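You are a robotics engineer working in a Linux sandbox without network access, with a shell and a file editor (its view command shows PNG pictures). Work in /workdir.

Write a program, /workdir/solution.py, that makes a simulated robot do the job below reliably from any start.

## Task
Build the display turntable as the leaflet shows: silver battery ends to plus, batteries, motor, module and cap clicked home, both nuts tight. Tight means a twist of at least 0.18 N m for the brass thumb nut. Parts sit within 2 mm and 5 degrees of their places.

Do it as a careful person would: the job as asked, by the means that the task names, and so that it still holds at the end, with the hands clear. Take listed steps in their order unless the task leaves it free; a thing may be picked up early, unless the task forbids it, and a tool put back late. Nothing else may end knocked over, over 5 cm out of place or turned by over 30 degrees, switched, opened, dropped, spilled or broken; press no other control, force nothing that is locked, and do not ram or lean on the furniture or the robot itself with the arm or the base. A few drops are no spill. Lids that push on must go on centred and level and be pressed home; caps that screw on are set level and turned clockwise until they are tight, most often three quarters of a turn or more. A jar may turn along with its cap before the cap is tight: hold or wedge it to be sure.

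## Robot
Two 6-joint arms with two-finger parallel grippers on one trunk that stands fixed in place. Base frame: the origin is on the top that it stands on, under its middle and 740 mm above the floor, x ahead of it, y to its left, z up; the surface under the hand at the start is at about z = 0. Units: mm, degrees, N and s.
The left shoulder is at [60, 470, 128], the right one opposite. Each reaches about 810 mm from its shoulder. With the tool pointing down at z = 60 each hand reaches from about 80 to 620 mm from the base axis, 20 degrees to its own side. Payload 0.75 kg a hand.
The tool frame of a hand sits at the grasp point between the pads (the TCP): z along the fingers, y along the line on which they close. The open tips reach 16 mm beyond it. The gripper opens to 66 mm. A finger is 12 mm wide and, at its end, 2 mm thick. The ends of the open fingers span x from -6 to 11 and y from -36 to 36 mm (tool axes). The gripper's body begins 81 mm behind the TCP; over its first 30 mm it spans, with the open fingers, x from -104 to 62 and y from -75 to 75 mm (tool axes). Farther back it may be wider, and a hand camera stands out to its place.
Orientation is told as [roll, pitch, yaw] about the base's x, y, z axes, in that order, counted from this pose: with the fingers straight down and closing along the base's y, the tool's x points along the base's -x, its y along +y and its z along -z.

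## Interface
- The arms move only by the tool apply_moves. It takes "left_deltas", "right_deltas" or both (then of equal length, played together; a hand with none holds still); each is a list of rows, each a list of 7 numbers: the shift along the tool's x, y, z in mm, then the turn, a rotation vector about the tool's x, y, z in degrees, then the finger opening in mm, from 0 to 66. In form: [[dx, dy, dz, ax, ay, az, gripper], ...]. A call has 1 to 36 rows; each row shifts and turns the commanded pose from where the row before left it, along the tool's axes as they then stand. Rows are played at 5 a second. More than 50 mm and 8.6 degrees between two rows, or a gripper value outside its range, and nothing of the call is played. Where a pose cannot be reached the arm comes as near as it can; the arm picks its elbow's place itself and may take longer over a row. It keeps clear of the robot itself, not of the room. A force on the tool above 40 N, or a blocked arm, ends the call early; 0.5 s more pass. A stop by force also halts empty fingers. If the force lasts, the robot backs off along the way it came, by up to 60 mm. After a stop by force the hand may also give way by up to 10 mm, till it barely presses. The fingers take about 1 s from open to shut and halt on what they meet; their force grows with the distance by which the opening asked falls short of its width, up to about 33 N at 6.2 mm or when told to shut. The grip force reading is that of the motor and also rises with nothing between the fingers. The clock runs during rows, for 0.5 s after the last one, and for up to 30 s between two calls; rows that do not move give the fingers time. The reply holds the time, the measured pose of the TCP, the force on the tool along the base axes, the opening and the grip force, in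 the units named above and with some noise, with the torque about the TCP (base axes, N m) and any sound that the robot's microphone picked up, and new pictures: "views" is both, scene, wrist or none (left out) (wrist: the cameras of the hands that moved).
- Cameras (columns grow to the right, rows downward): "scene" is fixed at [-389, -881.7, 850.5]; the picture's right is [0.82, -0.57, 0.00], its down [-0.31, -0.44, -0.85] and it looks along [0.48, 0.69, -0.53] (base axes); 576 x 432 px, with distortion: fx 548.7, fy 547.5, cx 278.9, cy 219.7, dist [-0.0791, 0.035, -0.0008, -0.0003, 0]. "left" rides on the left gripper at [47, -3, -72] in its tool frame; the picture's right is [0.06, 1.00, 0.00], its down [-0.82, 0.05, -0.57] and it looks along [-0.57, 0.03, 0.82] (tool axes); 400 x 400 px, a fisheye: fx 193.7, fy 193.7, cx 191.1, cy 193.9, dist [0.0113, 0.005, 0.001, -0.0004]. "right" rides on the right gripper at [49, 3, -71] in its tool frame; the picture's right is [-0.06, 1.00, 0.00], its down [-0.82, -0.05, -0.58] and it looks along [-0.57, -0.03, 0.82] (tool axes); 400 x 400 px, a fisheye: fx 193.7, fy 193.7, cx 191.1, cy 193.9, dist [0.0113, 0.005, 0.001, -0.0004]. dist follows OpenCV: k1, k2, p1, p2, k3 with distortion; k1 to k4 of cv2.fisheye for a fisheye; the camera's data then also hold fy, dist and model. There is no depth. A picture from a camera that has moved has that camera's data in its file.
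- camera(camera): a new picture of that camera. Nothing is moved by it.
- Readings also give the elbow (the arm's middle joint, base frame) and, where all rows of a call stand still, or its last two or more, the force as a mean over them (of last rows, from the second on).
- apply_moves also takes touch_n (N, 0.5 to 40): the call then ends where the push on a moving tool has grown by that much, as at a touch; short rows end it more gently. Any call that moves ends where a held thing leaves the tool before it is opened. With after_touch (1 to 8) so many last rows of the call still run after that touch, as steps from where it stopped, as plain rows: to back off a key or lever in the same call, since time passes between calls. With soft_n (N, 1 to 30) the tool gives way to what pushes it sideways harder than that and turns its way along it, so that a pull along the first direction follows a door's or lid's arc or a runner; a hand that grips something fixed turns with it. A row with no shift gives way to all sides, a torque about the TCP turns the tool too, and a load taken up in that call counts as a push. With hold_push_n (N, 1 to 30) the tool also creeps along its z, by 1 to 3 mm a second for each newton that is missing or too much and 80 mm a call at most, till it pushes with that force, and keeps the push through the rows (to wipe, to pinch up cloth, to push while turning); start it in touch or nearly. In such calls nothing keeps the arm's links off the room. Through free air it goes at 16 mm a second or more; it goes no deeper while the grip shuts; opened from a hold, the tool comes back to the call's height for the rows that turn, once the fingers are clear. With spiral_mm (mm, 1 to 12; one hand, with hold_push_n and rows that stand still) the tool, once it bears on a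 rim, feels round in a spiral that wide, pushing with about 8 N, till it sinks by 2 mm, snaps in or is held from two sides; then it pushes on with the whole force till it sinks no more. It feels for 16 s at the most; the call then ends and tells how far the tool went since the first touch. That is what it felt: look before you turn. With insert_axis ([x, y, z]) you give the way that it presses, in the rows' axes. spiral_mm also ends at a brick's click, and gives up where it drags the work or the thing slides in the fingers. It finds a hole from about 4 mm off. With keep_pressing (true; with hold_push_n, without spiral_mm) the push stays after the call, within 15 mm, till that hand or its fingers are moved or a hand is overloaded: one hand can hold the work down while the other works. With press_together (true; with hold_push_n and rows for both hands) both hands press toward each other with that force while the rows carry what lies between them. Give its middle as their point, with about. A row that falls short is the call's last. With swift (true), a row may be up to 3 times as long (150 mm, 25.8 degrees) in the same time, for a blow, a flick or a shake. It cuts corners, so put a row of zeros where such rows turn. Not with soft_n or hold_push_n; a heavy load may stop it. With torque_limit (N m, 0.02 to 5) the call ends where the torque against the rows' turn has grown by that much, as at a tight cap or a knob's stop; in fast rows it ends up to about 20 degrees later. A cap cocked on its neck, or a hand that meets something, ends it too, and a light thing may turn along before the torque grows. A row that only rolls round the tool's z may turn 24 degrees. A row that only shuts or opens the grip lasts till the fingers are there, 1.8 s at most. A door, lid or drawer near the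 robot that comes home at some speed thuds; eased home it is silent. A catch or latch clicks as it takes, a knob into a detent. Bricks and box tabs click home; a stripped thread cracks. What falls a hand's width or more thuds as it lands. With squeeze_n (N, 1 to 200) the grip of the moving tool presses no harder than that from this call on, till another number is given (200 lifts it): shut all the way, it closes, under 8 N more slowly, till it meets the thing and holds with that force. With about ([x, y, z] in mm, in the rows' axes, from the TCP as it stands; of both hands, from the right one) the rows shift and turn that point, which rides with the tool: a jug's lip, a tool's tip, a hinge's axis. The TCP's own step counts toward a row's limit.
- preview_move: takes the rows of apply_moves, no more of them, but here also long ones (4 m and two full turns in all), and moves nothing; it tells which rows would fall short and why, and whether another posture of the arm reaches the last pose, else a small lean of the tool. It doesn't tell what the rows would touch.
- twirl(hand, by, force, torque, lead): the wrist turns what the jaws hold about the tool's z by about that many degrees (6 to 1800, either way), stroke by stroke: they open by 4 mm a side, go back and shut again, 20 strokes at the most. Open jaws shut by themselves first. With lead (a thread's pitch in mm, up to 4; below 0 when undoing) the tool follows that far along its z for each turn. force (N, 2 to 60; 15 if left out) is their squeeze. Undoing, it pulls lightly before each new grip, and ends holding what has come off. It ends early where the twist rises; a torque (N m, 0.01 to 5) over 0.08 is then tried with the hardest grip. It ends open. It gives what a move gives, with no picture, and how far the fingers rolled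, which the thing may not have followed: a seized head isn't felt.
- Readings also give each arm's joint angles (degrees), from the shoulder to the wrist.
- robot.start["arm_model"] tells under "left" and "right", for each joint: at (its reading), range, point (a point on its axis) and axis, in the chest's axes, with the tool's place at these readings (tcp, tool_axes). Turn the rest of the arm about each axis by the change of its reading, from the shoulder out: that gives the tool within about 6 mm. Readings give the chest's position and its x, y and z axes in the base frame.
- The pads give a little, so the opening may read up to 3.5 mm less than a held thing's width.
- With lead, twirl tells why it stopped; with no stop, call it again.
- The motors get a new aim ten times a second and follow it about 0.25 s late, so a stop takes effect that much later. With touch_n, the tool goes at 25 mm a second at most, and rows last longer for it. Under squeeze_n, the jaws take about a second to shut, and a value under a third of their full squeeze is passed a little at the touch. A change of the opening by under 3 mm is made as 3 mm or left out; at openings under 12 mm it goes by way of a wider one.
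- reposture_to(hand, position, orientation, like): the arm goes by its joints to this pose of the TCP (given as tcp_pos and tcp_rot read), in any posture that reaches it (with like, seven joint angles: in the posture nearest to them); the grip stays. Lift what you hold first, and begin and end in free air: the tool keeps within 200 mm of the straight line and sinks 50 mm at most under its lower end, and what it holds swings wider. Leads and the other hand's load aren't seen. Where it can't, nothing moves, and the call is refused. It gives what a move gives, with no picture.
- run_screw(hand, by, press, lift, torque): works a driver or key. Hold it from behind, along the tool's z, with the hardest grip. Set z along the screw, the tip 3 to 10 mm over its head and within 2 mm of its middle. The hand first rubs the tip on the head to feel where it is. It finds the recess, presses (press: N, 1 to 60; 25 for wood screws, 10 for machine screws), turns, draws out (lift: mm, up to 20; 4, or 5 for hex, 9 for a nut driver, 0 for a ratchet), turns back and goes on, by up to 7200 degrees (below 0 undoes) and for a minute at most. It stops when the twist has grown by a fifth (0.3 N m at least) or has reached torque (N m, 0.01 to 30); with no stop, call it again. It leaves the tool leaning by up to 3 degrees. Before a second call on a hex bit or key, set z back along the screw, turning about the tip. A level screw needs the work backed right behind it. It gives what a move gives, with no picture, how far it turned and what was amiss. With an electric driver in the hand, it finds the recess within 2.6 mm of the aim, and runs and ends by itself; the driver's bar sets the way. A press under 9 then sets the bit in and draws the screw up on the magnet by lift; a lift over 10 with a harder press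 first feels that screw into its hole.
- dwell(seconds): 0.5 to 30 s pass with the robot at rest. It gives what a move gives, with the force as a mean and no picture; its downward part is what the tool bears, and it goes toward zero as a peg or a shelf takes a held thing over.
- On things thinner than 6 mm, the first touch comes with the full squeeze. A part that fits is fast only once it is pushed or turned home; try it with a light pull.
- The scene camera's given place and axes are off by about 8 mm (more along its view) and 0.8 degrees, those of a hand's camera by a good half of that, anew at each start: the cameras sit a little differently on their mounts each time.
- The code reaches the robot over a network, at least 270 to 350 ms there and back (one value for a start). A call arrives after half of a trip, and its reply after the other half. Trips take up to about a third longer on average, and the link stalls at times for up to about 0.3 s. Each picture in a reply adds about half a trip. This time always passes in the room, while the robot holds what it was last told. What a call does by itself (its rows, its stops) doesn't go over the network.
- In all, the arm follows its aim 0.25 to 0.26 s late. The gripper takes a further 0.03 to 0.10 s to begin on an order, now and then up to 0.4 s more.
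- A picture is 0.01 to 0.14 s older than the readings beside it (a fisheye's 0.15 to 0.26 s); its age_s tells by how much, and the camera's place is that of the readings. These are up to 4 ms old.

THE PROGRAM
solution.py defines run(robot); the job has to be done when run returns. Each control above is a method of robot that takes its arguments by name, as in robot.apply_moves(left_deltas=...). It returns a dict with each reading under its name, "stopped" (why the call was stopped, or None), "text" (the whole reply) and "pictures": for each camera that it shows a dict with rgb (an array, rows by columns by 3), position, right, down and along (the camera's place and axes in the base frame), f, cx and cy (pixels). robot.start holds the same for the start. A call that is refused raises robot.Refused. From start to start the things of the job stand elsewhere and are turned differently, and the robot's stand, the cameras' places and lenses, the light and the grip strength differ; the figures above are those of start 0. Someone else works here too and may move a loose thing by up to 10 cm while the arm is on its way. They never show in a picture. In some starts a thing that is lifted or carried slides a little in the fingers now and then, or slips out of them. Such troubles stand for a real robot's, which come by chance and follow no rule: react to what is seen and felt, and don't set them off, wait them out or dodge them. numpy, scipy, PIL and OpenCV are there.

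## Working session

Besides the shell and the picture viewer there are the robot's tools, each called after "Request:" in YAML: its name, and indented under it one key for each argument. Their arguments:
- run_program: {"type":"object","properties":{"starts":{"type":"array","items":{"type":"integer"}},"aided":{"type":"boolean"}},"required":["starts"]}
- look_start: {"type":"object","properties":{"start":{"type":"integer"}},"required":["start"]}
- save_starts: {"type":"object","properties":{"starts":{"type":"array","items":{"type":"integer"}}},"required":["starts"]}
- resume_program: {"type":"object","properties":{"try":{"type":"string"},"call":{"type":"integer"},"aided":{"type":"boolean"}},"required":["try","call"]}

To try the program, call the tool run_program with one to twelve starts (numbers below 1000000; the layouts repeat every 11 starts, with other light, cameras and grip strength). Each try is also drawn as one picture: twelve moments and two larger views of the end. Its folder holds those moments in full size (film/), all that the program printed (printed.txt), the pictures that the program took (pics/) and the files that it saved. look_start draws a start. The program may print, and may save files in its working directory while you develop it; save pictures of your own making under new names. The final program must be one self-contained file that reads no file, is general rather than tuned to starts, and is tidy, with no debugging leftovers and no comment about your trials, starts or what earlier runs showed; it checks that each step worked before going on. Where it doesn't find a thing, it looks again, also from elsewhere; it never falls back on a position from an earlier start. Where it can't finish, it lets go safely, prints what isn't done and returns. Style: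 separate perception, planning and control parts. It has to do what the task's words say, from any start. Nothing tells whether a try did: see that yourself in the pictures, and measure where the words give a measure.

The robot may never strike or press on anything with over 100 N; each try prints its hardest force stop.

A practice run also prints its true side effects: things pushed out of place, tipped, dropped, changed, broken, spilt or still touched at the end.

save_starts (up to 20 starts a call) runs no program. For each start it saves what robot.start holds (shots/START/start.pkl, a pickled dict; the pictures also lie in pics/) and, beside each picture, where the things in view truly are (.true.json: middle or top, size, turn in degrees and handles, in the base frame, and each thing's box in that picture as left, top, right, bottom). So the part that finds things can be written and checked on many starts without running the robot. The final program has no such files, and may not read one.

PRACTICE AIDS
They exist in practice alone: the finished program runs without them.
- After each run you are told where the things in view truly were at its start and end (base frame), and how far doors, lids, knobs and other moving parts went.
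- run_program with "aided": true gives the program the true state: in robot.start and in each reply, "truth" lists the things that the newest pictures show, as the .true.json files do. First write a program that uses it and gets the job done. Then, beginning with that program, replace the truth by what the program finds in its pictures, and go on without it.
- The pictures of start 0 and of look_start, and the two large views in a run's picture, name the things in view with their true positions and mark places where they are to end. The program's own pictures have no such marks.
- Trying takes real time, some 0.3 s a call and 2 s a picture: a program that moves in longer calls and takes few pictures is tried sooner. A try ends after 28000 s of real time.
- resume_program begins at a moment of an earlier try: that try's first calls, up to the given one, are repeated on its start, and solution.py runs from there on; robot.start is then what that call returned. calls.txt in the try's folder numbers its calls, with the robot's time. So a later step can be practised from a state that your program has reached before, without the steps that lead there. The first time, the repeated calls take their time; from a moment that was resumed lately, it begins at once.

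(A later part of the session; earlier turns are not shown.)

```bash
cd /workdir; cat src/20_kit.py src/25_workplace.py; cat dev/x_edge.py; cat dev/dbg.py
```

```text
# =====================================================================================
# The kit: its parts, their places as the leaflet shows them, and the workplace
# =====================================================================================

BOARD_TOP = 10.0
BOARD_SIZE = np.array([300.0, 800.0])
DECK = 19.0
POST_TOP = 68.0
STUD_TOP = 83.0
STUDS = [(-58.0, 78.0), (58.0, -78.0)]
HOLDERS = [(18.0, 61.1), (-20.0, 61.1)]
SOCKET = (54.0, 19.8)
MOTOR_RING = (-36.2, -10.0)
SHAFTS = {"white": (-28.45, -40.05, 39.0), "yellow": (-1.0, -54.55, 44.0),
          "blue": (18.0, -30.0, 49.0), "red": (0.0, 0.0, 54.0)}
PIN_LENGTH = 16.0


def chassis_shape():
    paint = DECK + 0.15
    solids = [box((150.3, 190.4), 13, 18.2, edges="tsbo"),
              box((22.6, 36.3), paint, paint, SOCKET, "t"),
              box((18.6, 32.3), paint, paint, SOCKET, "t"),
              rod(8.9, paint, paint, (SOCKET[0], SOCKET[1] - 8.1), "t"),
              rod(32, DECK, DECK + 8.3, MOTOR_RING, "")]
    for x, y in HOLDERS:
        solids += [box((8.7, 8.7), paint, paint, (x, 26.6), "t"),
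                   box((12.8, 52), DECK, 22.6, (x, y), "")]
        solids += [box((14.6, 3), DECK, 35, (x, y + end), "tso") for end in (27.8, -27.8)]
        solids += [box((21, 6.3), DECK, 30.2, (x, y + end), "") for end in (18, -18)]
    for x, y, top in SHAFTS.values():
        solids += [rod(8.8, DECK, top, (x, y)), rod(4, top, top + PIN_LENGTH, (x, y), "")]
    for x, y in itertools.product((58, -58), (78, -78)):
        solids.append(rod(11.75, DECK, POST_TOP, (x, y), "ts"))
    solids += [rod(6, POST_TOP, STUD_TOP, at, "") for at in STUDS]
    return Shape(solids, spacing=2.5, swell=0.001)


CHASSIS = chassis_shape()

PLATE_TOP = POST_TOP + 4
SEATS = 51.3 * circle(12)[[3, 7, 11], :2]
PLATE_HOLES = [(78.0, 58.0), (-78.0, -58.0)]


def plate_shape():
    solids = [box((190, 150), 0, 3, edges="tbo", clear=True), rod(40, 3, 14.5, edges="tb"),
              rod(16, 14.5, 14.5, edges="t")]
    solids += [rod(19.6, 3, 6, at, "t") for at in SEATS] + [rod(14, 6, 6, at, "t") for at in SEATS]
    return Shape(solids, spacing=2.5)


def ring(radius, height):
    return radius * circle(8) + height * Z


@dataclass(frozen=True, eq=False)
class Kind:
    """A kind of part. Its frame stands at the middle of its underside."""
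    name: str
    shape: Shape
    spots: dict           # points of it by their paint; it is searched for by the first paint
    patch: float          # radius of the patch of that paint
    width: float          # between the jaws
    tips: float           # height of the fingertips when it is gripped
    guide: float          # height over its seat at which it meets what it goes on
    overhang: float = 0   # how much higher than that the shaft stands which it goes over
    length: float = 0     # along x, if it is long and so has only four sides to be gripped by
    symmetry: int = 24    # in so many turns it fits its seat
    crown: tuple = None   # where it is pressed, if it has to click home
    marks: Shape = None   # what shows more sharply between the jaws than its outline
    post: Shape = None    # what it goes on, in its seat's frame, if that has to be sighted by itself

    @property
    def paint(self):
        return next(iter(self.spots))

    @property
    def patch_middle(self):
        return np.mean(self.spots[self.paint], 0)

    @property
    def clicks(self):
        return self.crown is not None

    @property
    def is_round(self):
        return self.symmetry > 1

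    @property
    def grip_turns(self):
        return 4 if self.length else 24

    @property
    def radius(self):
        return np.linalg.norm(self.shape.skin[:, :2], axis=1).max()

    @property
    def is_large(self):
        return self.radius > 50

    @property
    def viewing_distance(self):
        return 120 if self.is_large else 70

    @property
    def height(self):
        return self.shape.skin[:, 2].max()

    def tolerates(self, error):
        """Whether it counts as seated if pictures show it off its seat by that six-vector."""
        across, along, angle = {"ball": (5, 5, 180), "nut": (3.5, 10, 15)}.get(self.name, (2.5, 3, 6))
        turned = tilt_of(nudge(error)) if self.is_round else length(error[3:])
        return abs(error[:2]).max() < across and abs(error[2]) < along and turned < angle

    def tipped(self, tilt, yaw):
        """Its pose on the ground with its middle over the origin, its side at that yaw tipped toward x."""
        frame = pitch(tilt) @ spin(-yaw) @ shift(0, 0, -self.height / 2)
        return moved(frame, -carry(frame, self.shape.skin)[:, 2].min() * Z)

    def face(self, closing):
        """The normal of the faces on which jaws bear that close along about that direction of its frame."""
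        return unit(closing * (abs(closing) == abs(closing).max() if self.length else X + Y))

    def span(self, grip):
        """Its width between the jaws of a hand at that pose in its frame."""
        return self.length if self.length and abs(grip[0, 1]) > 0.7 else self.width


def gear(paint, diameter, name):
    bore = rod(4.2, 14, 14, edges="t")
    shape = Shape([rod(diameter, 0, 3.8, edges="tbo"), rod(13, 3.8, 14, edges="t"), bore], grain=1.0)
    return Kind(name, shape, {paint: ring(16, 3.8)}, 24, 13, 5.5, PIN_LENGTH,
                marks=Shape([rod(13, 3.8, 14, edges=""), bore], spacing=0.6))


RED_SHAFT = [rod(13.6, 3.6, 31), rod(11, 31, 48.7, edges=""), rod(5, 48.7, 58, edges="ts")]
SQUARE_SHAFT = Shape([box((8.8, 8.8), 31, 48.7, edges="ts"), RED_SHAFT[-1]])
STUD = Shape([rod(11.75, POST_TOP - PLATE_TOP, POST_TOP - PLATE_TOP, edges="t"),
              rod(6, 0, STUD_TOP - PLATE_TOP, edges="ts")], spacing=0.6)
SQUARE_HOLE = Shape([rod(34.3, 5, 16.5, edges=""), box((10.1, 10.1), 16.5, 16.5, edges="t")], spacing=0.6)

BATTERY = Kind(
    "battery", LaidShape(Shape([rod(14, -24.3, 8.8), rod(14, 8.8, 24.4, edges="ts")]), 7),
    {"green": [(-18, 0, 7), (-8, 0, 7), (2, 0, 7)], "pale": [(15, 0, 7), (19, 0, 7)]},
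    10, 14, 3.6, 8, length=49.5, symmetry=1, crown=(0, 0, 14))
MODULE = Kind(
    "module", Shape([box((31.7, 17.7), 0, 14.6), rod(9.9, 14.6, 17.5, (8, 0), "t")]),
    {"teal": [(x, y, 12) for x in (-10, -3) for y in (-4, 4)], "pale": [(8, 0, 17.5)]},
    13, 18, 4.5, 7, length=32, symmetry=1, crown=(-7, 0, 14.6))
MOTOR = Kind(
    "motor", Shape([rod(24.6, 0, 18), rod(14.2, 18, 25, edges="t")]),
    {"yellow": ring(3.5, 25), "pale": ring(10, 18)}, 7, 25, 12, 9, crown=(0, 0, 25))
WHITE = gear("pale", 47.8, "white gear")
YELLOW = gear("yellow", 47.5, "yellow gear")
BLUE = gear("blue", 49.35, "blue gear")
RED = Kind(
    "red gear", Shape([rod(56.6, 0, 3.6, edges="tbo"), *RED_SHAFT], grain=0.5),
    {"red": ring(19, 3.6)}, 28, 14, 15, PIN_LENGTH, marks=Shape(RED_SHAFT, spacing=0.6))
PLATE = Kind(
    "top plate", plate_shape(), {"black": ring(14, 14.5)}, 20, 40, 4.5, 15,
    overhang=29, symmetry=1)
NUT = Kind(
    "nut", Shape([rod(25.5, 4.2, 13), rod(6.6, 13, 13, edges="t"), rod(14, 0, 4.2, edges="")]),
    {"yellow": ring(8, 13)}, 13, 26, 4.0, STUD_TOP - PLATE_TOP, post=STUD)
BALL = Kind(
    "ball", Shape([Solid("ball", 0, 0, 1.75, 12.25, (10.5, 10.5), "")]),
    {"pale": ring(2, 7)}, 5.5, 14, 3.8, 4)
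PLATTER = Kind(
    "platter", Shape([rod(139.7, 0, 5, edges="tbo"), rod(131.8, 5, 5, edges="t"),
                      rod(119.6, 5, 5, edges="t"), rod(34.3, 5, 16.5, edges="t"),
                      SQUARE_HOLE.solids[1]], spacing=2.0),
    {"black": ring(42, 5), "pale": ring(63, 5)}, 60, 34, 6.5, 18, overhang=9, symmetry=4)
CAP = Kind("cap", Shape([rod(21, 0, 13.5)]), {"pale": ring(5, 13.5)}, 11, 22, 4.0, 10,
           crown=(0, 0, 13.5))

PLATE_SEAT = shift(0, 0, PLATE_TOP - 3) @ spin(-90)
LEAFLET = [
    *((BATTERY, shift(x, y, 23.2) @ spin(-90)) for x, y in HOLDERS),
    (MODULE, shift(*SOCKET, DECK) @ spin(-90)),
    (MOTOR, shift(*MOTOR_RING, DECK)),
    *((kind, shift(x, y, top + 1))
      for kind, (x, y, top) in zip((WHITE, YELLOW, BLUE, RED), SHAFTS.values())),
    (PLATE, PLATE_SEAT),
    *((NUT, shift(x, y, PLATE_TOP)) for x, y in STUDS),
    *((BALL, PLATE_SEAT @ shift(x, y, 3)) for x, y in SEATS),
    (PLATTER, shift(0, 0, PLATE_TOP + 14)),
    (CAP, shift(0, 0, PLATE_TOP + 30.5)),
]
MAT = Shape([box(BOARD_SIZE, 0, BOARD_TOP)])
LEAFLET_STAND = Shape([box((100, 440), -60, 330, (50, 0))])
STAND_PLACE = shift(170, 0, 0) @ pitch(31)  # from the mat's middle
WALL = 640.0                                # to the left of the mat's middle
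MAST = Shape([rod(90, 0, 600)])
PEDESTAL = Shape([rod(206, 0, 80), rod(70, 80, 150)])
ROBOT_BODY = [(MAST, np.eye(4)), (PEDESTAL, shift(60, 470, 0)), (PEDESTAL, shift(60, -470, 0))]
GROUND_DOUBT = 2.5


@dataclass(eq=False)
class Part:
    kind: Kind
    pose: np.ndarray
    score: float = 1.0

    @property
    def position(self):
        return self.pose[:3, 3]

    @property
    def middle(self):
        return carry(self.pose, self.kind.patch_middle)

    @property
    def has_tumbled(self):
        return tilt_of(self.pose) > 65

    def overlaps(self, other):
        return length((self.middle - other.middle)[:2]) < max(self.kind.patch, other.kind.patch, 9) + 3


class Workplace:
    """Where everything is, as last seen."""

    def __init__(self, chassis):
        self.chassis = self.mat = chassis
        self.loose, self.built = [], []
        self.mishaps = []  # poses of a hand at which a grip has failed

    def move_chassis(self, chassis):
        for part in self.built:
            part.pose = chassis @ inverse(self.chassis) @ part.pose
        self.chassis = chassis

    def note(self, parts):
        """Takes in new sightings, in place of what was thought to lie there."""
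        self.loose = [old for old in self.loose if not any(map(old.overlaps, parts))] + parts

    def add_built(self, part):
        self.built.append(part)
        self.loose = [other for other in self.loose
                      if self.needed(other.kind) and length(other.position - part.position) > 10]

    def forget(self, part):
        self.loose = [other for other in self.loose if other is not part]

    def needed(self, kind):
        """How many parts of a kind are still to be fitted."""
        return sum(k is kind for k, _ in LEAFLET) - sum(part.kind is kind for part in self.built)

    def candidates(self, kind):
        """The best sightings of a kind, as many as are needed."""
        parts = [part for part in self.loose if part.kind is kind]
        return sorted(parts, key=lambda part: -part.score)[:self.needed(kind)]

    def floor(self, points):
        on_mat = (abs(carry(inverse(self.mat), points)[..., :2]) < BOARD_SIZE / 2).all(-1)
        return BOARD_TOP * on_mat

    def from_wall(self, points):
        return WALL - carry(inverse(self.mat), points)[..., 1]

    def could_lie_at(self, point):
        """Whether a point is on the open bench, off the leaflet and the robot's own feet."""
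        x, y, _ = carry(inverse(self.mat), point)
        on_bench = 40 < point[0] and x < 330 and -560 < y < WALL - 15
        on_leaflet = x > 162 and abs(y) < 228
        on_robot = any(shape.distance(carry(inverse(frame), [point * (X + Y)])) < 4 for shape, frame in ROBOT_BODY)
        return on_bench and not on_leaflet and not on_robot

    def assembly(self):
        return [(CHASSIS, self.chassis)] + [(part.kind.shape, part.pose) for part in self.built]

    def landmark(self):
        """What shows best where the chassis stands: the uppermost large thing of the assembly."""
        return [(shape, frame) for shape, frame in self.assembly() if shape.skin[:, 0].max() > 50][-1]

    def furniture(self):
        return [(LEAFLET_STAND, self.mat @ STAND_PLACE), *ROBOT_BODY]

    def room(self, points, but=None):
        """How far each point is from the nearest thing, up to 40 mm."""
        distance = np.minimum(self.from_wall(points), 40.0)
        loose = [(part.kind.shape, part.pose) for part in self.loose if part is not but]
        for shape, frame in self.assembly() + self.furniture() + loose:
            local = carry(inverse(frame), points)
            near = ((local > shape.skin.min(0) - 40) & (local < shape.skin.max(0) + 40)).all(1)
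            if near.any():
                distance[near] = np.minimum(distance[near], shape.distance(local[near]))
        return distance

    def from_ground(self, points):
        local = carry(inverse(self.mat), points)
        return np.minimum(local[:, 2], MAT.distance(local))

    def distance(self, points, but=None):
        """How far each point is from the nearest thing or the ground."""
        return np.minimum(self.room(points, but), self.from_ground(points + GROUND_DOUBT * Z))

CAP_S=6000; CAP_T=30
def spoil(self,rng,kind,offsets):
    w=self.workplace
    for attempt in range(3):
        try:
            parts=[p for p in w.candidates(kind) if not getattr(p,'spoilt',0)]
            if not parts: return
            part=parts[0]; arm=self.crew.nearest(part.position); part=self.scout.inspect(arm,part)
            if tilt_of(part.pose)>10: part.spoilt=1; return
            for _ in range(60):
                d=rng.uniform(*offsets); s=1 if arm.side=='left' else -1
                at=(-150-d,s*rng.uniform(20,330)) if rng.random()<.6 else (rng.uniform(-100,130),s*(400+d))
                spot=w.mat@shift(*at,BOARD_TOP)@spin(rng.uniform(0,360))
                if w.room(spot[:3,3]+disc(25)+8*Z,part).min()<22: continue
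                T=turns_of(spot,24 if kind.is_round else 2); way=plan_carry(w,arm,part,T,4)
                if way.grip is not None: break
            else: return
            self.handler.pick(arm,part,way.grip); target,_=self.handler.bring(arm,T,26)
            arm.approach(target@inverse(arm.held),arm.held[:3,3],18,rng.uniform(1,4)); arm.load=None; arm.relax(); arm.set_opening(widest_opening(w,arm.hand,kind.width,(38,30,20))); arm.set_opening(arm.opening); arm.rise(45,look=True)
            p=Part(kind,target); p.spoilt=1; w.note([p])
            log('DROP',kind.name,np.array(at),d,[(t['centre'],t['tilt']) for t in arm.reply['truth'] if any(x in t['name'] and v is kind for x,v in WORDS.items()) and length(np.subtract(t['centre'],target[:3,3]))<100])
            return
        except Trouble as e: log('spoil',e); self.empty_hands()
def build(self):
    rng=np.random.default_rng(int(abs(self.crew.arms[0].joints).sum()*1000))
    self.scout.get_bearings(); self.scout.survey()
    for kind,o in ((MOTOR,(0,10)),(NUT,(0,6)),(MODULE,(0,7)),(CAP,(0,7))): spoil(self,rng,kind,o)
    self.scout.staggers=itertools.cycle((0.0,1.0,-1.0,0.5)); self.scout.survey()
    while self.steps:
        try: self.install(*self.steps[0])
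        except Trouble as e:
            log('FAILED',e); print('FAILED',self.steps[0][0].name); k,seat=self.steps[0]
            if k not in(MODULE,MOTOR,NUT,CAP): raise
            self.workplace.built.append(Part(k,self.workplace.chassis@seat)); TR[0]=0
        self.steps.pop(0)
Builder.build=build
_persist=Builder.persist
Builder.persist=lambda s,a,n:_persist(s,a,min(n,7))
"""helpers for full runs: R=Run('029_start14'); R.pic(n) -> Picture of call n; R.w(step)"""
from tools import *
import glob,pickle,lib
KINDS={k.name:k for k,_ in LEAFLET}
class U(pickle.Unpickler):
    def persistent_load(s,i): return None if i[0]=='robot' else getattr(lib,i[1]) if i[0]=='class' else KINDS[i[1]]
class Run:
    def __init__(s,run,lo=0,hi=10**9):
        s.dir=glob.glob(f'/workdir/runs/{run}*')[0]; s.log={}; s.notes=[]
        with open(s.dir+'/log.pkl','rb') as f:
            while True:
                try: e=pickle.load(f)
                except (EOFError,pickle.UnpicklingError): break
                if e["name"].startswith("note"): s.notes.append(e)
                elif lo<=e["n"]<=hi and e["reply"]: s.log[e["n"]]=e
                if e['n']>hi: break
        s.b=s.state(min(int(p.split('_')[-1][:-4]) for p in glob.glob(s.dir+'/state_*.pkl')))
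        s.arms={a.side:a for a in s.b.crew.arms}
    def state(s,i): return U(open(f'{s.dir}/state_{i}.pkl','rb')).load()
    def w(s,i): return s.state(i).crew.workplace
    def pic(s,n):
        r=s.log[n]['reply']; side=[k for k in r['pictures'] if k in s.arms][0]; a=s.arms[side]; a._take(r); p=a.picture(); p.side=side; p.n=n; p.truth=r.get('truth'); return p
    def pics(s,lo=0,hi=10**9): return [s.pic(n) for n,e in s.log.items() if lo<=n<=hi and n and e['reply'].get('pictures')]
    def hand(s,n,side): a=s.arms[side]; a._take(s.log[n]['reply']); return a.hand
```

```bash
cd /workdir; ls runs | grep ^040; for s in 57 62 63 66 56; do echo == $s; grep -nE "DROP|SURVEY|strays|TROUBLE|FAILED|inspect" runs/040_start$s*/out.txt | head -22 | cut -c1-330; done 2>&1 | head -120
```

```text
040_start56
040_start57
040_start58
040_start59
040_start60
040_start61
040_start62
040_start63
040_start64
040_start65
040_start66
040_start67
== 57
3:SURVEY 16 [('platter', [411.0, -217.0, 10.0], np.float64(0.81)), ('red gear', [351.0, -349.0, 10.0], np.float64(0.81)), ('blue gear', [436.0, -335.0, 10.0], np.float64(0.77)), ('top plate', [418.0, 283.0, 10.0], np.float64(0.76)), ('white gear', [265.0, -210.0, 9.0], np.float64(0.76)), ('battery', [243.0, 457.0, -0.0], np.floa
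4:  inspect left [('motor', [280.1, 227.8, 7.7], 0, np.float64(0.62)), ('ball', [296.0, 313.8, 10.6], 0, np.float64(0.62)), ('ball', [239.0, 135.7, 10.0], 0, np.float64(0.6))]
26:DROP motor [-155.04  240.2 ] 5.04 [([201.0, 250.0, 17.0], 35)]
27:  inspect right [('white gear', [264.8, -209.3, 10.4], 0, np.float64(0.72)), ('yellow gear', [210.6, -131.6, 10.0], 0, np.float64(0.76)), ('nut', [203.1, -209.8, 6.8], 47, np.float64(0.61))]
28:  inspect left [('module', [378.0, 410.3, 5.6], 31, np.float64(0.62))]
29:  inspect right [('blue gear', [436.3, -335.4, 10.3], 0, np.float64(0.76)), ('cap', [492.6, -399.3, 5.5], 38, np.float64(0.62))]
32:SURVEY 16 [('platter', [411.0, -217.0, 10.0], np.float64(0.81)), ('red gear', [351.0, -349.0, 10.0], np.float64(0.79)), ('blue gear', [436.0, -335.0, 10.0], np.float64(0.77)), ('top plate', [418.0, 284.0, 10.0], np.float64(0.75)), ('white gear', [265.0, -210.0, 10.0], np.float64(0.76)), ('battery', [243.0, 457.0, -0.0], np.fl
34:  inspect left [('battery', [242.6, 457.3, -1.0], 0, np.float64(0.66)), ('battery', [249.4, 355.5, 8.2], 0, np.float64(0.41))]
69:  inspect left [('battery', [249.8, 355.0, 8.9], 0, np.float64(0.58)), ('ball', [298.0, 313.8, 10.0], 0, np.float64(0.52))]
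108:  inspect left [('module', [377.8, 410.9, 7.5], 31, np.float64(0.67))]
176:SURVEY 17 [('platter', [412.0, -217.0, 9.0], np.float64(0.81)), ('red gear', [351.0, -349.0, 10.0], np.float64(0.75)), ('blue gear', [437.0, -334.0, 10.0], np.float64(0.74)), ('top plate', [418.0, 284.0, 11.0], np.float64(0.76)), ('white gear', [266.0, -208.0, 9.0], np.float64(0.74)), ('yellow gear', [210.0, -132.0, 10.0], n
177:  strays [([202.0, 76.0, 24.0], 162, np.float64(0.36)), ([199.0, 71.0, 20.0], 164, np.float64(0.31)), ([193.0, -200.0, 26.0], 141, np.float64(0.3))]
178:SURVEY 20 [('platter', [409.0, -218.0, 11.0], np.float64(0.81)), ('red gear', [351.0, -350.0, 10.0], np.float64(0.78)), ('blue gear', [435.0, -335.0, 10.0], np.float64(0.72)), ('top plate', [418.0, 284.0, 11.0], np.float64(0.76)), ('white gear', [265.0, -210.0, 9.0], np.float64(0.78)), ('white gear', [184.0, 258.0, 1.0], np.
179:  strays [([204.0, 251.0, 22.0], 141, np.float64(0.42)), ([194.0, 250.0, 29.0], 176, np.float64(0.38)), ([192.0, -208.0, 22.0], 158, np.float64(0.37))]
180:  inspect left [('nut', [194.6, 248.7, 3.2], 0, np.float64(0.39))]
181:  strays [([205.0, 252.0, 23.0], 130, np.float64(0.35)), ([187.0, 254.0, 42.0], 162, np.float64(0.29)), ([202.0, 250.0, 3.0], 30, np.float64(0.28))]
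182:TROUBLE the motor is not where it was seen
185:SURVEY 22 [('platter', [411.0, -217.0, 10.0], np.float64(0.81)), ('red gear', [351.0, -350.0, 10.0], np.float64(0.72)), ('blue gear', [436.0, -335.0, 10.0], np.float64(0.77)), ('top plate', [418.0, 284.0, 10.0], np.float64(0.76)), ('white gear', [265.0, -209.0, 10.0], np.float64(0.74)), ('yellow gear', [210.0, -132.0, 10.0],
186:  strays [([204.0, 249.0, 6.0], 37, np.float64(0.28)), ([204.0, 249.0, 6.0], 37, np.float64(0.28)), ([204.0, 249.0, 6.0], 37, np.float64(0.28))]
187:SURVEY 16 [('platter', [411.0, -217.0, 10.0], np.float64(0.81)), ('red gear', [351.0, -349.0, 10.0], np.float64(0.78)), ('blue gear', [436.0, -335.0, 10.0], np.float64(0.76)), ('top plate', [417.0, 284.0, 10.0], np.float64(0.75)), ('white gear', [266.0, -211.0, 10.0], np.float64(0.72)), ('yellow gear', [211.0, -132.0, 10.0],
188:  strays [([217.0, -95.0, 36.0], 119, np.float64(0.46)), ([217.0, -98.0, 35.0], 121, np.float64(0.43)), ([215.0, -100.0, 34.0], 127, np.float64(0.43))]
189:TROUBLE no motor is to be seen
== 62
5:SURVEY 16 [('platter', [410.0, -121.0, 8.0], np.float64(0.81)), ('red gear', [391.0, -250.0, 10.0], np.float64(0.7)), ('blue gear', [248.0, -223.0, 10.0], np.float64(0.76)), ('top plate', [489.0, 416.0, 10.0], np.float64(0.59)), ('white gear', [258.0, -299.0, -0.0], np.float64(0.64)), ('battery', [303.0, 551.0, -0.0], np.float
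6:  inspect left [('battery', [305.4, 422.4, 8.0], 0, np.float64(0.41)), ('motor', [216.1, 451.7, 7.2], 0, np.float64(0.59))]
27:DROP motor [-153.7    44.77] 3.70 [([202.0, 157.0, 17.0], 43)]
28:  inspect right [('nut', [270.4, -49.2, 9.7], 0, np.float64(0.74)), ('yellow gear', [215.2, -138.7, 9.2], 0, np.float64(0.61)), ('ball', [231.4, 29.8, 9.9], 0, np.float64(0.56))]
47:DROP nut [-155.51 -161.66] 5.51 [([206.0, -52.0, 12.0], 52)]
48:  inspect left [('module', [356.5, 245.9, 8.3], 0, np.float64(0.7))]
69:DROP module [-21.22 403.73] 3.73 [([339.0, 525.0, 9.0], 90)]
70:  inspect right [('red gear', [391.4, -248.7, 9.5], 0, np.float64(0.7)), ('cap', [485.5, -248.6, 7.0], 0, np.float64(0.7))]
93:DROP cap [ 114.92 -402.12] 2.12 [([482.0, -299.0, 11.0], 85)]
96:SURVEY 16 [('platter', [410.0, -120.0, 9.0], np.float64(0.82)), ('red gear', [391.0, -250.0, 10.0], np.float64(0.7)), ('blue gear', [247.0, -223.0, 10.0], np.float64(0.74)), ('top plate', [490.0, 414.0, 10.0], np.float64(0.63)), ('white gear', [259.0, -300.0, 6.0], np.float64(0.63)), ('battery', [303.0, 551.0, -0.0], np.float
98:  inspect left [('battery', [305.1, 422.9, 8.5], 0, np.float64(0.63))]
132:  inspect left [('battery', [302.3, 550.8, -1.8], 0, np.float64(0.69))]
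166:SURVEY 19 [('platter', [410.0, -118.0, 9.0], np.float64(0.81)), ('red gear', [392.0, -249.0, 10.0], np.float64(0.73)), ('blue gear', [247.0, -219.0, 11.0], np.float64(0.77)), ('top plate', [489.0, 414.0, 11.0], np.float64(0.71)), ('white gear', [258.0, -301.0, 5.0], np.float64(0.68)), ('yellow gear', [215.0, -138.0, 10.0], n
167:  strays [([339.0, 513.0, 9.0], 98, np.float64(0.45)), ([340.0, 513.0, 9.0], 99, np.float64(0.44)), ([339.0, 514.0, 9.0], 97, np.float64(0.44))]
168:  inspect left []
169:  strays [([335.0, 529.0, 9.0], 91, np.float64(0.48)), ([335.0, 529.0, 8.0], 90, np.float64(0.48)), ([335.0, 529.0, 8.0], 90, np.float64(0.47))]
192:  inspect left [('nut', [198.7, 159.7, 4.0], 22, np.float64(0.42)), ('ball', [234.1, 26.6, 11.4], 0, np.float64(0.62))]
193:  strays [([173.0, 69.0, 12.0], 111, np.float64(0.44)), ([176.0, 59.0, 17.0], 178, np.float64(0.41)), ([176.0, 59.0, 18.0], 177, np.float64(0.4))]
220:  inspect left [('nut', [201.4, 158.0, 8.2], 33, np.float64(0.43)), ('ball', [235.8, 25.9, 9.8], 0, np.float64(0.69))]
221:  strays [([162.0, 81.0, 10.0], 88, np.float64(0.51)), ([162.0, 81.0, 10.0], 88, np.float64(0.51)), ([162.0, 81.0, 9.0], 88, np.float64(0.5))]
244:  inspect left [('module', [175.4, 57.5, -1.1], 0, np.float64(0.74)), ('nut', [204.6, 161.2, 2.8], 40, np.float64(0.36)), ('ball', [234.6, 28.1, 9.8], 0, np.float64(0.53))]
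289:SURVEY 20 [('platter', [409.0, -120.0, 8.0], np.float64(0.81)), ('red gear', [392.0, -248.0, 8.0], np.float64(0.73)), ('blue gear', [247.0, -219.0, 10.0], np.float64(0.77)), ('top plate', [489.0, 417.0, 9.0], np.float64(0.69)), ('white gear', [259.0, -301.0, 10.0], np.float64(0.64)), ('yellow gear', [215.0, -137.0, 11.0], np
== 63
5:SURVEY 16 [('platter', [343.0, -72.0, 10.0], np.float64(0.77)), ('red gear', [379.0, -265.0, 10.0], np.float64(0.76)), ('blue gear', [505.0, -253.0, 10.0], np.float64(0.75)), ('top plate', [488.0, 442.0, 10.0], np.float64(0.75)), ('white gear', [283.0, -273.0, 11.0], np.float64(0.54)), ('battery', [317.0, 249.0, 10.0], np.floa
6:  inspect left [('battery', [317.4, 249.1, 8.9], 0, np.float64(0.5)), ('module', [220.6, 314.5, 9.8], 0, np.float64(0.75)), ('motor', [250.3, 258.8, 8.2], 0, np.float64(0.56)), ('ball', [198.6, 239.8, 2.4], 0, np.float64(0.6))]
26:DROP motor [-155.08  277.79] 5.08 [([202.0, 389.0, 17.0], 37)]
27:  inspect left [('module', [220.6, 315.3, 8.9], 0, np.float64(0.74)), ('nut', [277.1, 370.8, 9.8], 0, np.float64(0.78)), ('ball', [226.5, 426.5, 11.9], 0, np.float64(0.62))]
48:DROP nut [-32.19 402.55] 2.55 [([331.0, 517.0, 12.0], 56)]
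49:  inspect left [('module', [220.2, 315.1, 9.2], 0, np.float64(0.72)), ('nut', [196.8, 393.6, 6.6], 34, np.float64(0.46)), ('ball', [226.4, 427.1, 9.9], 0, np.float64(0.46))]
69:DROP module [-150.86  180.95] 0.86 [([208.0, 290.0, 17.0], 32)]
70:  inspect right [('white gear', [283.3, -272.9, 10.1], 0, np.float64(0.71)), ('cap', [268.0, -207.9, 7.4], 0, np.float64(0.74))]
92:DROP cap [-153.62 -238.38] 3.62 [([198.0, -132.0, 11.0], 85)]
95:SURVEY 16 [('platter', [344.0, -70.0, 9.0], np.float64(0.81)), ('red gear', [380.0, -265.0, 10.0], np.float64(0.82)), ('blue gear', [505.0, -253.0, 10.0], np.float64(0.74)), ('top plate', [488.0, 442.0, 10.0], np.float64(0.75)), ('white gear', [283.0, -273.0, 10.0], np.float64(0.69)), ('battery', [317.0, 249.0, 10.0], np.floa
97:  inspect left [('battery', [317.0, 249.3, 9.0], 0, np.float64(0.65))]
132:  inspect left [('battery', [242.7, 567.1, -0.7], 0, np.float64(0.73)), ('nut', [321.9, 513.0, 8.7], 57, np.float64(0.6))]
176:  inspect left [('module', [204.1, 289.8, 7.1], 30, np.float64(0.67)), ('nut', [193.7, 397.6, -2.2], 0, np.float64(0.42)), ('ball', [199.5, 239.0, 0.5], 0, np.float64(0.46))]
210:SURVEY 19 [('platter', [343.0, -71.0, 10.0], np.float64(0.82)), ('red gear', [380.0, -265.0, 11.0], np.float64(0.77)), ('blue gear', [505.0, -252.0, 10.0], np.float64(0.72)), ('top plate', [488.0, 441.0, 11.0], np.float64(0.76)), ('white gear', [282.0, -273.0, 9.0], np.float64(0.68)), ('white gear', [369.0, 491.0, 11.0], np.
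211:  strays [([210.0, 185.0, 24.0], 167, np.float64(0.42)), ([203.0, 379.0, 29.0], 111, np.float64(0.39)), ([203.0, 382.0, 21.0], 111, np.float64(0.35))]
212:SURVEY 20 [('platter', [342.0, -72.0, 11.0], np.float64(0.81)), ('red gear', [379.0, -265.0, 10.0], np.float64(0.73)), ('blue gear', [505.0, -252.0, 10.0], np.float64(0.73)), ('top plate', [487.0, 441.0, 11.0], np.float64(0.73)), ('white gear', [284.0, -273.0, 10.0], np.float64(0.69)), ('nut', [210.0, 185.0, 10.0], np.float6
213:  strays [([191.0, 383.0, 45.0], 164, np.float64(0.41)), ([188.0, 388.0, 39.0], 169, np.float64(0.36)), ([200.0, 383.0, 24.0], 133, np.float64(0.36))]
214:  inspect left [('nut', [198.1, 389.0, 4.9], 31, np.float64(0.45)), ('ball', [226.1, 426.1, 10.6], 0, np.float64(0.6))]
215:  strays [([195.0, 391.0, 30.0], 170, np.float64(0.44)), ([195.0, 391.0, 30.0], 170, np.float64(0.44)), ([190.0, 391.0, 48.0], 175, np.float64(0.39))]
218:TROUBLE the motor has moved
219:  inspect left [('nut', [192.8, 390.1, 3.8], 0, np.float64(0.48)), ('ball', [227.3, 426.8, 9.7], 0, np.float64(0.57))]
220:  strays [([193.0, 385.0, 40.0], 167, np.float64(0.38)), ([186.0, 386.0, 40.0], 162, np.float64(0.36)), ([205.0, 387.0, 23.0], 121, np.float64(0.34))]
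== 66
5:SURVEY 16 [('platter', [463.0, -259.0, 9.0], np.float64(0.75)), ('red gear', [284.0, -263.0, 10.0], np.float64(0.76)), ('blue gear', [279.0, -177.0, 10.0], np.float64(0.71)), ('top plate', [368.0, 385.0, 11.0], np.float64(0.72)), ('white gear', [208.0, -245.0, 9.0], np.float64(0.73)), ('battery', [201.0, 518.0, 0.0], np.float6
6:  inspect left [('battery', [183.6, 284.0, 9.1], 0, np.float64(0.59)), ('nut', [236.6, 410.3, 8.9], 0, np.float64(0.77)), ('motor', [219.1, 338.8, 8.4], 0, np.float64(0.58)), ('ball', [243.6, 295.3, 9.9], 0, np.float64(0.55))]
28:DROP motor [-158.64  238.66] 8.64 [([150.0, 349.0, 17.0], 30)]
29:  inspect left [('battery', [204.0, 521.9, -0.4], 0, np.float64(0.57)), ('nut', [236.7, 410.0, 8.9], 0, np.float64(0.76))]
30:  inspect left [('module', [158.2, 119.3, 8.3], 32, np.float64(0.63)), ('nut', [178.3, 187.0, 9.2], 0, np.float64(0.78)), ('ball', [175.2, 19.8, 8.0], 0, np.float64(0.51))]
33:SURVEY 16 [('platter', [463.0, -259.0, 9.0], np.float64(0.75)), ('red gear', [284.0, -263.0, 10.0], np.float64(0.75)), ('blue gear', [279.0, -177.0, 10.0], np.float64(0.73)), ('top plate', [368.0, 385.0, 11.0], np.float64(0.73)), ('white gear', [208.0, -245.0, 9.0], np.float64(0.73)), ('battery', [201.0, 517.0, 0.0], np.float
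35:  inspect left [('battery', [183.5, 284.4, 9.7], 0, np.float64(0.4)), ('battery', [161.4, 215.7, 10.3], 0, np.float64(0.39)), ('ball', [258.4, 228.6, 10.4], 0, np.float64(0.53)), ('ball', [244.0, 296.2, 10.5], 0, np.float64(0.49))]
36:  strays [([184.0, 284.0, 9.0], 4, np.float64(0.25)), ([184.0, 284.0, 9.0], 4, np.float64(0.25)), ([184.0, 284.0, 9.0], 4, np.float64(0.25))]
39:TROUBLE the battery has moved
40:  inspect left [('battery', [161.6, 215.3, 9.4], 0, np.float64(0.5)), ('nut', [178.3, 186.3, 9.1], 0, np.float64(0.67)), ('ball', [245.4, 296.1, 10.3], 0, np.float64(0.57)), ('ball', [259.4, 228.4, 10.1], 0, np.float64(0.5))]
41:  strays [([180.0, 288.0, 29.0], 17, np.float64(0.04)), ([181.0, 288.0, 28.0], 18, np.float64(0.04)), ([170.0, 292.0, 22.0], 16, np.float64(0.04))]
42:TROUBLE the battery is not where it was seen
43:  inspect left [('battery', [161.7, 214.8, 8.4], 0, np.float64(0.54)), ('module', [157.7, 119.4, 8.9], 31, np.float64(0.59)), ('nut', [178.3, 186.5, 9.6], 0, np.float64(0.72)), ('ball', [246.0, 296.4, 10.0], 0, np.float64(0.55)), ('ball', [258.8, 228.9, 9.6], 0, np.float64(0.44))]
44:  strays [([162.0, 215.0, 9.0], 1, np.float64(0.64)), ([162.0, 215.0, 9.0], 1, np.float64(0.64)), ([162.0, 215.0, 9.0], 1, np.float64(0.64))]
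78:  inspect left [('battery', [204.0, 522.1, -0.9], 1, np.float64(0.66))]
89:TROUBLE the left arm stopped: stopped in row 2 (left hand): the force on the tool passed its limit at 40 N (the readings are from after the stop); the commanded pose is now the measured one
90:  inspect left [('battery', [203.6, 522.2, -0.3], 0, np.float64(0.66))]
112:  inspect left [('battery', [116.0, 161.8, -0.8], 0, np.float64(0.63)), ('module', [151.9, 119.6, 5.9], 23, np.float64(0.62)), ('nut', [178.6, 186.2, 8.7], 0, np.float64(0.77))]
146:  inspect left [('module', [151.8, 119.7, 5.6], 24, np.float64(0.65)), ('nut', [178.4, 186.4, 8.5], 0, np.float64(0.75)), ('ball', [175.0, 22.1, 9.9], 0, np.float64(0.48))]
182:SURVEY 19 [('platter', [462.0, -259.0, 9.0], np.float64(0.75)), ('red gear', [283.0, -264.0, 9.0], np.float64(0.71)), ('blue gear', [279.0, -177.0, 10.0], np.float64(0.77)), ('top plate', [368.0, 384.0, 11.0], np.float64(0.74)), ('white gear', [208.0, -246.0, 10.0], np.float64(0.7)), ('nut', [236.0, 409.0, 11.0], np.float64(
183:  strays [([180.0, 188.0, 59.0], 163, np.float64(0.31)), ([181.0, 187.0, 53.0], 157, np.float64(0.27)), ([210.0, -22.0, 38.0], 157, np.float64(0.25))]
184:SURVEY 20 [('platter', [462.0, -259.0, 10.0], np.float64(0.74)), ('red gear', [284.0, -264.0, 10.0], np.float64(0.69)), ('blue gear', [278.0, -177.0, 10.0], np.float64(0.77)), ('top plate', [369.0, 384.0, 11.0], np.float64(0.74)), ('white gear', [209.0, -246.0, 10.0], np.float64(0.72)), ('nut', [237.0, 411.0, 9.0], np.float6
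== 56
5:SURVEY 16 [('platter', [417.0, -111.0, 11.0], np.float64(0.82)), ('red gear', [383.0, -254.0, 11.0], np.float64(0.72)), ('blue gear', [227.0, -135.0, 9.0], np.float64(0.76)), ('top plate', [416.0, 389.0, 12.0], np.float64(0.75)), ('white gear', [517.0, -283.0, 6.0], np.float64(0.68)), ('battery', [302.0, 252.0, 10.0], np.float
6:  inspect left [('motor', [239.2, 412.4, 12.2], 0, np.float64(0.57)), ('ball', [231.0, 302.9, 11.3], 0, np.float64(0.59))]
27:DROP motor [-47.81 403.6 ] 3.60 [([313.0, 521.0, 17.0], 45)]
28:  inspect left [('battery', [197.0, 199.5, -2.5], 0, np.float64(0.63)), ('nut', [251.9, 142.3, 8.1], 0, np.float64(0.8)), ('ball', [196.8, 94.3, -0.4], 0, np.float64(0.68)), ('ball', [238.4, 242.8, 10.5], 0, np.float64(0.6))]
43:  inspect right [('blue gear', [226.9, -135.5, 9.8], 0, np.float64(0.73)), ('nut', [286.1, -98.2, 10.0], 0, np.float64(0.79)), ('yellow gear', [222.0, -61.2, 8.8], 0, np.float64(0.73)), ('cap', [317.4, -151.5, 9.0], 0, np.float64(0.74))]
64:DROP nut [-155.15 -326.27] 5.15 [([206.0, -214.0, 12.0], 53)]
65:  inspect left [('module', [237.2, 20.3, 7.3], 0, np.float64(0.75)), ('ball', [196.5, 94.8, 0.0], 0, np.float64(0.61))]
86:DROP module [-151.25  301.18] 1.25 [([205.0, 409.0, 16.0], 27)]
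87:  inspect right [('platter', [416.9, -110.7, 9.2], 0, np.float64(0.8)), ('blue gear', [226.8, -135.2, 8.7], 0, np.float64(0.74)), ('cap', [318.0, -151.4, 8.6], 0, np.float64(0.73))]
110:DROP cap [ -98.93 -403.01] 3.01 [([261.0, -306.0, 11.0], 90)]
113:SURVEY 16 [('platter', [417.0, -111.0, 10.0], np.float64(0.82)), ('red gear', [383.0, -254.0, 10.0], np.float64(0.78)), ('blue gear', [227.0, -135.0, 9.0], np.float64(0.76)), ('top plate', [416.0, 389.0, 12.0], np.float64(0.77)), ('white gear', [516.0, -283.0, 9.0], np.float64(0.64)), ('battery', [302.0, 252.0, 10.0], np.flo
115:  inspect left [('battery', [302.9, 251.4, 9.4], 0, np.float64(0.68)), ('battery', [200.1, 200.5, 2.1], 0, np.float64(0.65)), ('ball', [229.9, 305.2, 10.9], 0, np.float64(0.67)), ('ball', [239.5, 240.9, 10.5], 0, np.float64(0.6))]
147:  inspect left [('battery', [197.6, 199.6, -1.0], 0, np.float64(0.63)), ('ball', [230.5, 306.9, 9.6], 0, np.float64(0.69)), ('ball', [197.2, 94.4, -0.1], 0, np.float64(0.67)), ('ball', [239.2, 242.8, 9.9], 0, np.float64(0.62))]
173:  inspect left [('battery', [128.2, 113.0, -2.6], 0, np.float64(0.71)), ('ball', [197.6, 95.8, -0.0], 0, np.float64(0.69))]
197:  inspect left [('battery', [127.3, 118.1, -2.3], 0, np.float64(0.74)), ('ball', [197.6, 95.9, 0.1], 0, np.float64(0.69))]
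231:  inspect left [('module', [198.6, 413.3, 6.9], 23, np.float64(0.69)), ('nut', [159.7, 344.1, -2.8], 0, np.float64(0.73))]
273:SURVEY 19 [('platter', [417.0, -110.0, 10.0], np.float64(0.83)), ('red gear', [383.0, -254.0, 10.0], np.float64(0.81)), ('blue gear', [227.0, -135.0, 9.0], np.float64(0.77)), ('top plate', [416.0, 388.0, 12.0], np.float64(0.77)), ('white gear', [526.0, -302.0, 1.0], np.float64(0.44)), ('yellow gear', [222.0, -61.0, 10.0], np
274:  strays [([204.0, -203.0, 26.0], 143, np.float64(0.28)), ([304.0, 513.0, 9.0], 45, np.float64(0.26)), ([226.0, -125.0, 132.0], 106, np.float64(0.26))]
275:SURVEY 20 [('platter', [413.0, -111.0, 12.0], np.float64(0.81)), ('red gear', [384.0, -253.0, 9.0], np.float64(0.75)), ('blue gear', [227.0, -135.0, 9.0], np.float64(0.76)), ('top plate', [416.0, 388.0, 12.0], np.float64(0.79)), ('white gear', [521.0, -299.0, 5.0], np.float64(0.74)), ('nut', [159.0, 344.0, -1.0], np.float64(
276:  strays [([198.0, -211.0, 27.0], 161, np.float64(0.3)), ([213.0, -219.0, 18.0], 113, np.float64(0.29)), ([293.0, 514.0, 25.0], 109, np.float64(0.29))]
277:TROUBLE no motor is to be seen
278:SURVEY 22 [('platter', [417.0, -111.0, 10.0], np.float64(0.82)), ('red gear', [383.0, -253.0, 10.0], np.float64(0.75)), ('blue gear', [227.0, -135.0, 9.0], np.float64(0.76)), ('top plate', [416.0, 388.0, 11.0], np.float64(0.74)), ('white gear', [520.0, -300.0, -1.0], np.float64(0.66)), ('yellow gear', [223.0, -61.0, 11.0], n
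```

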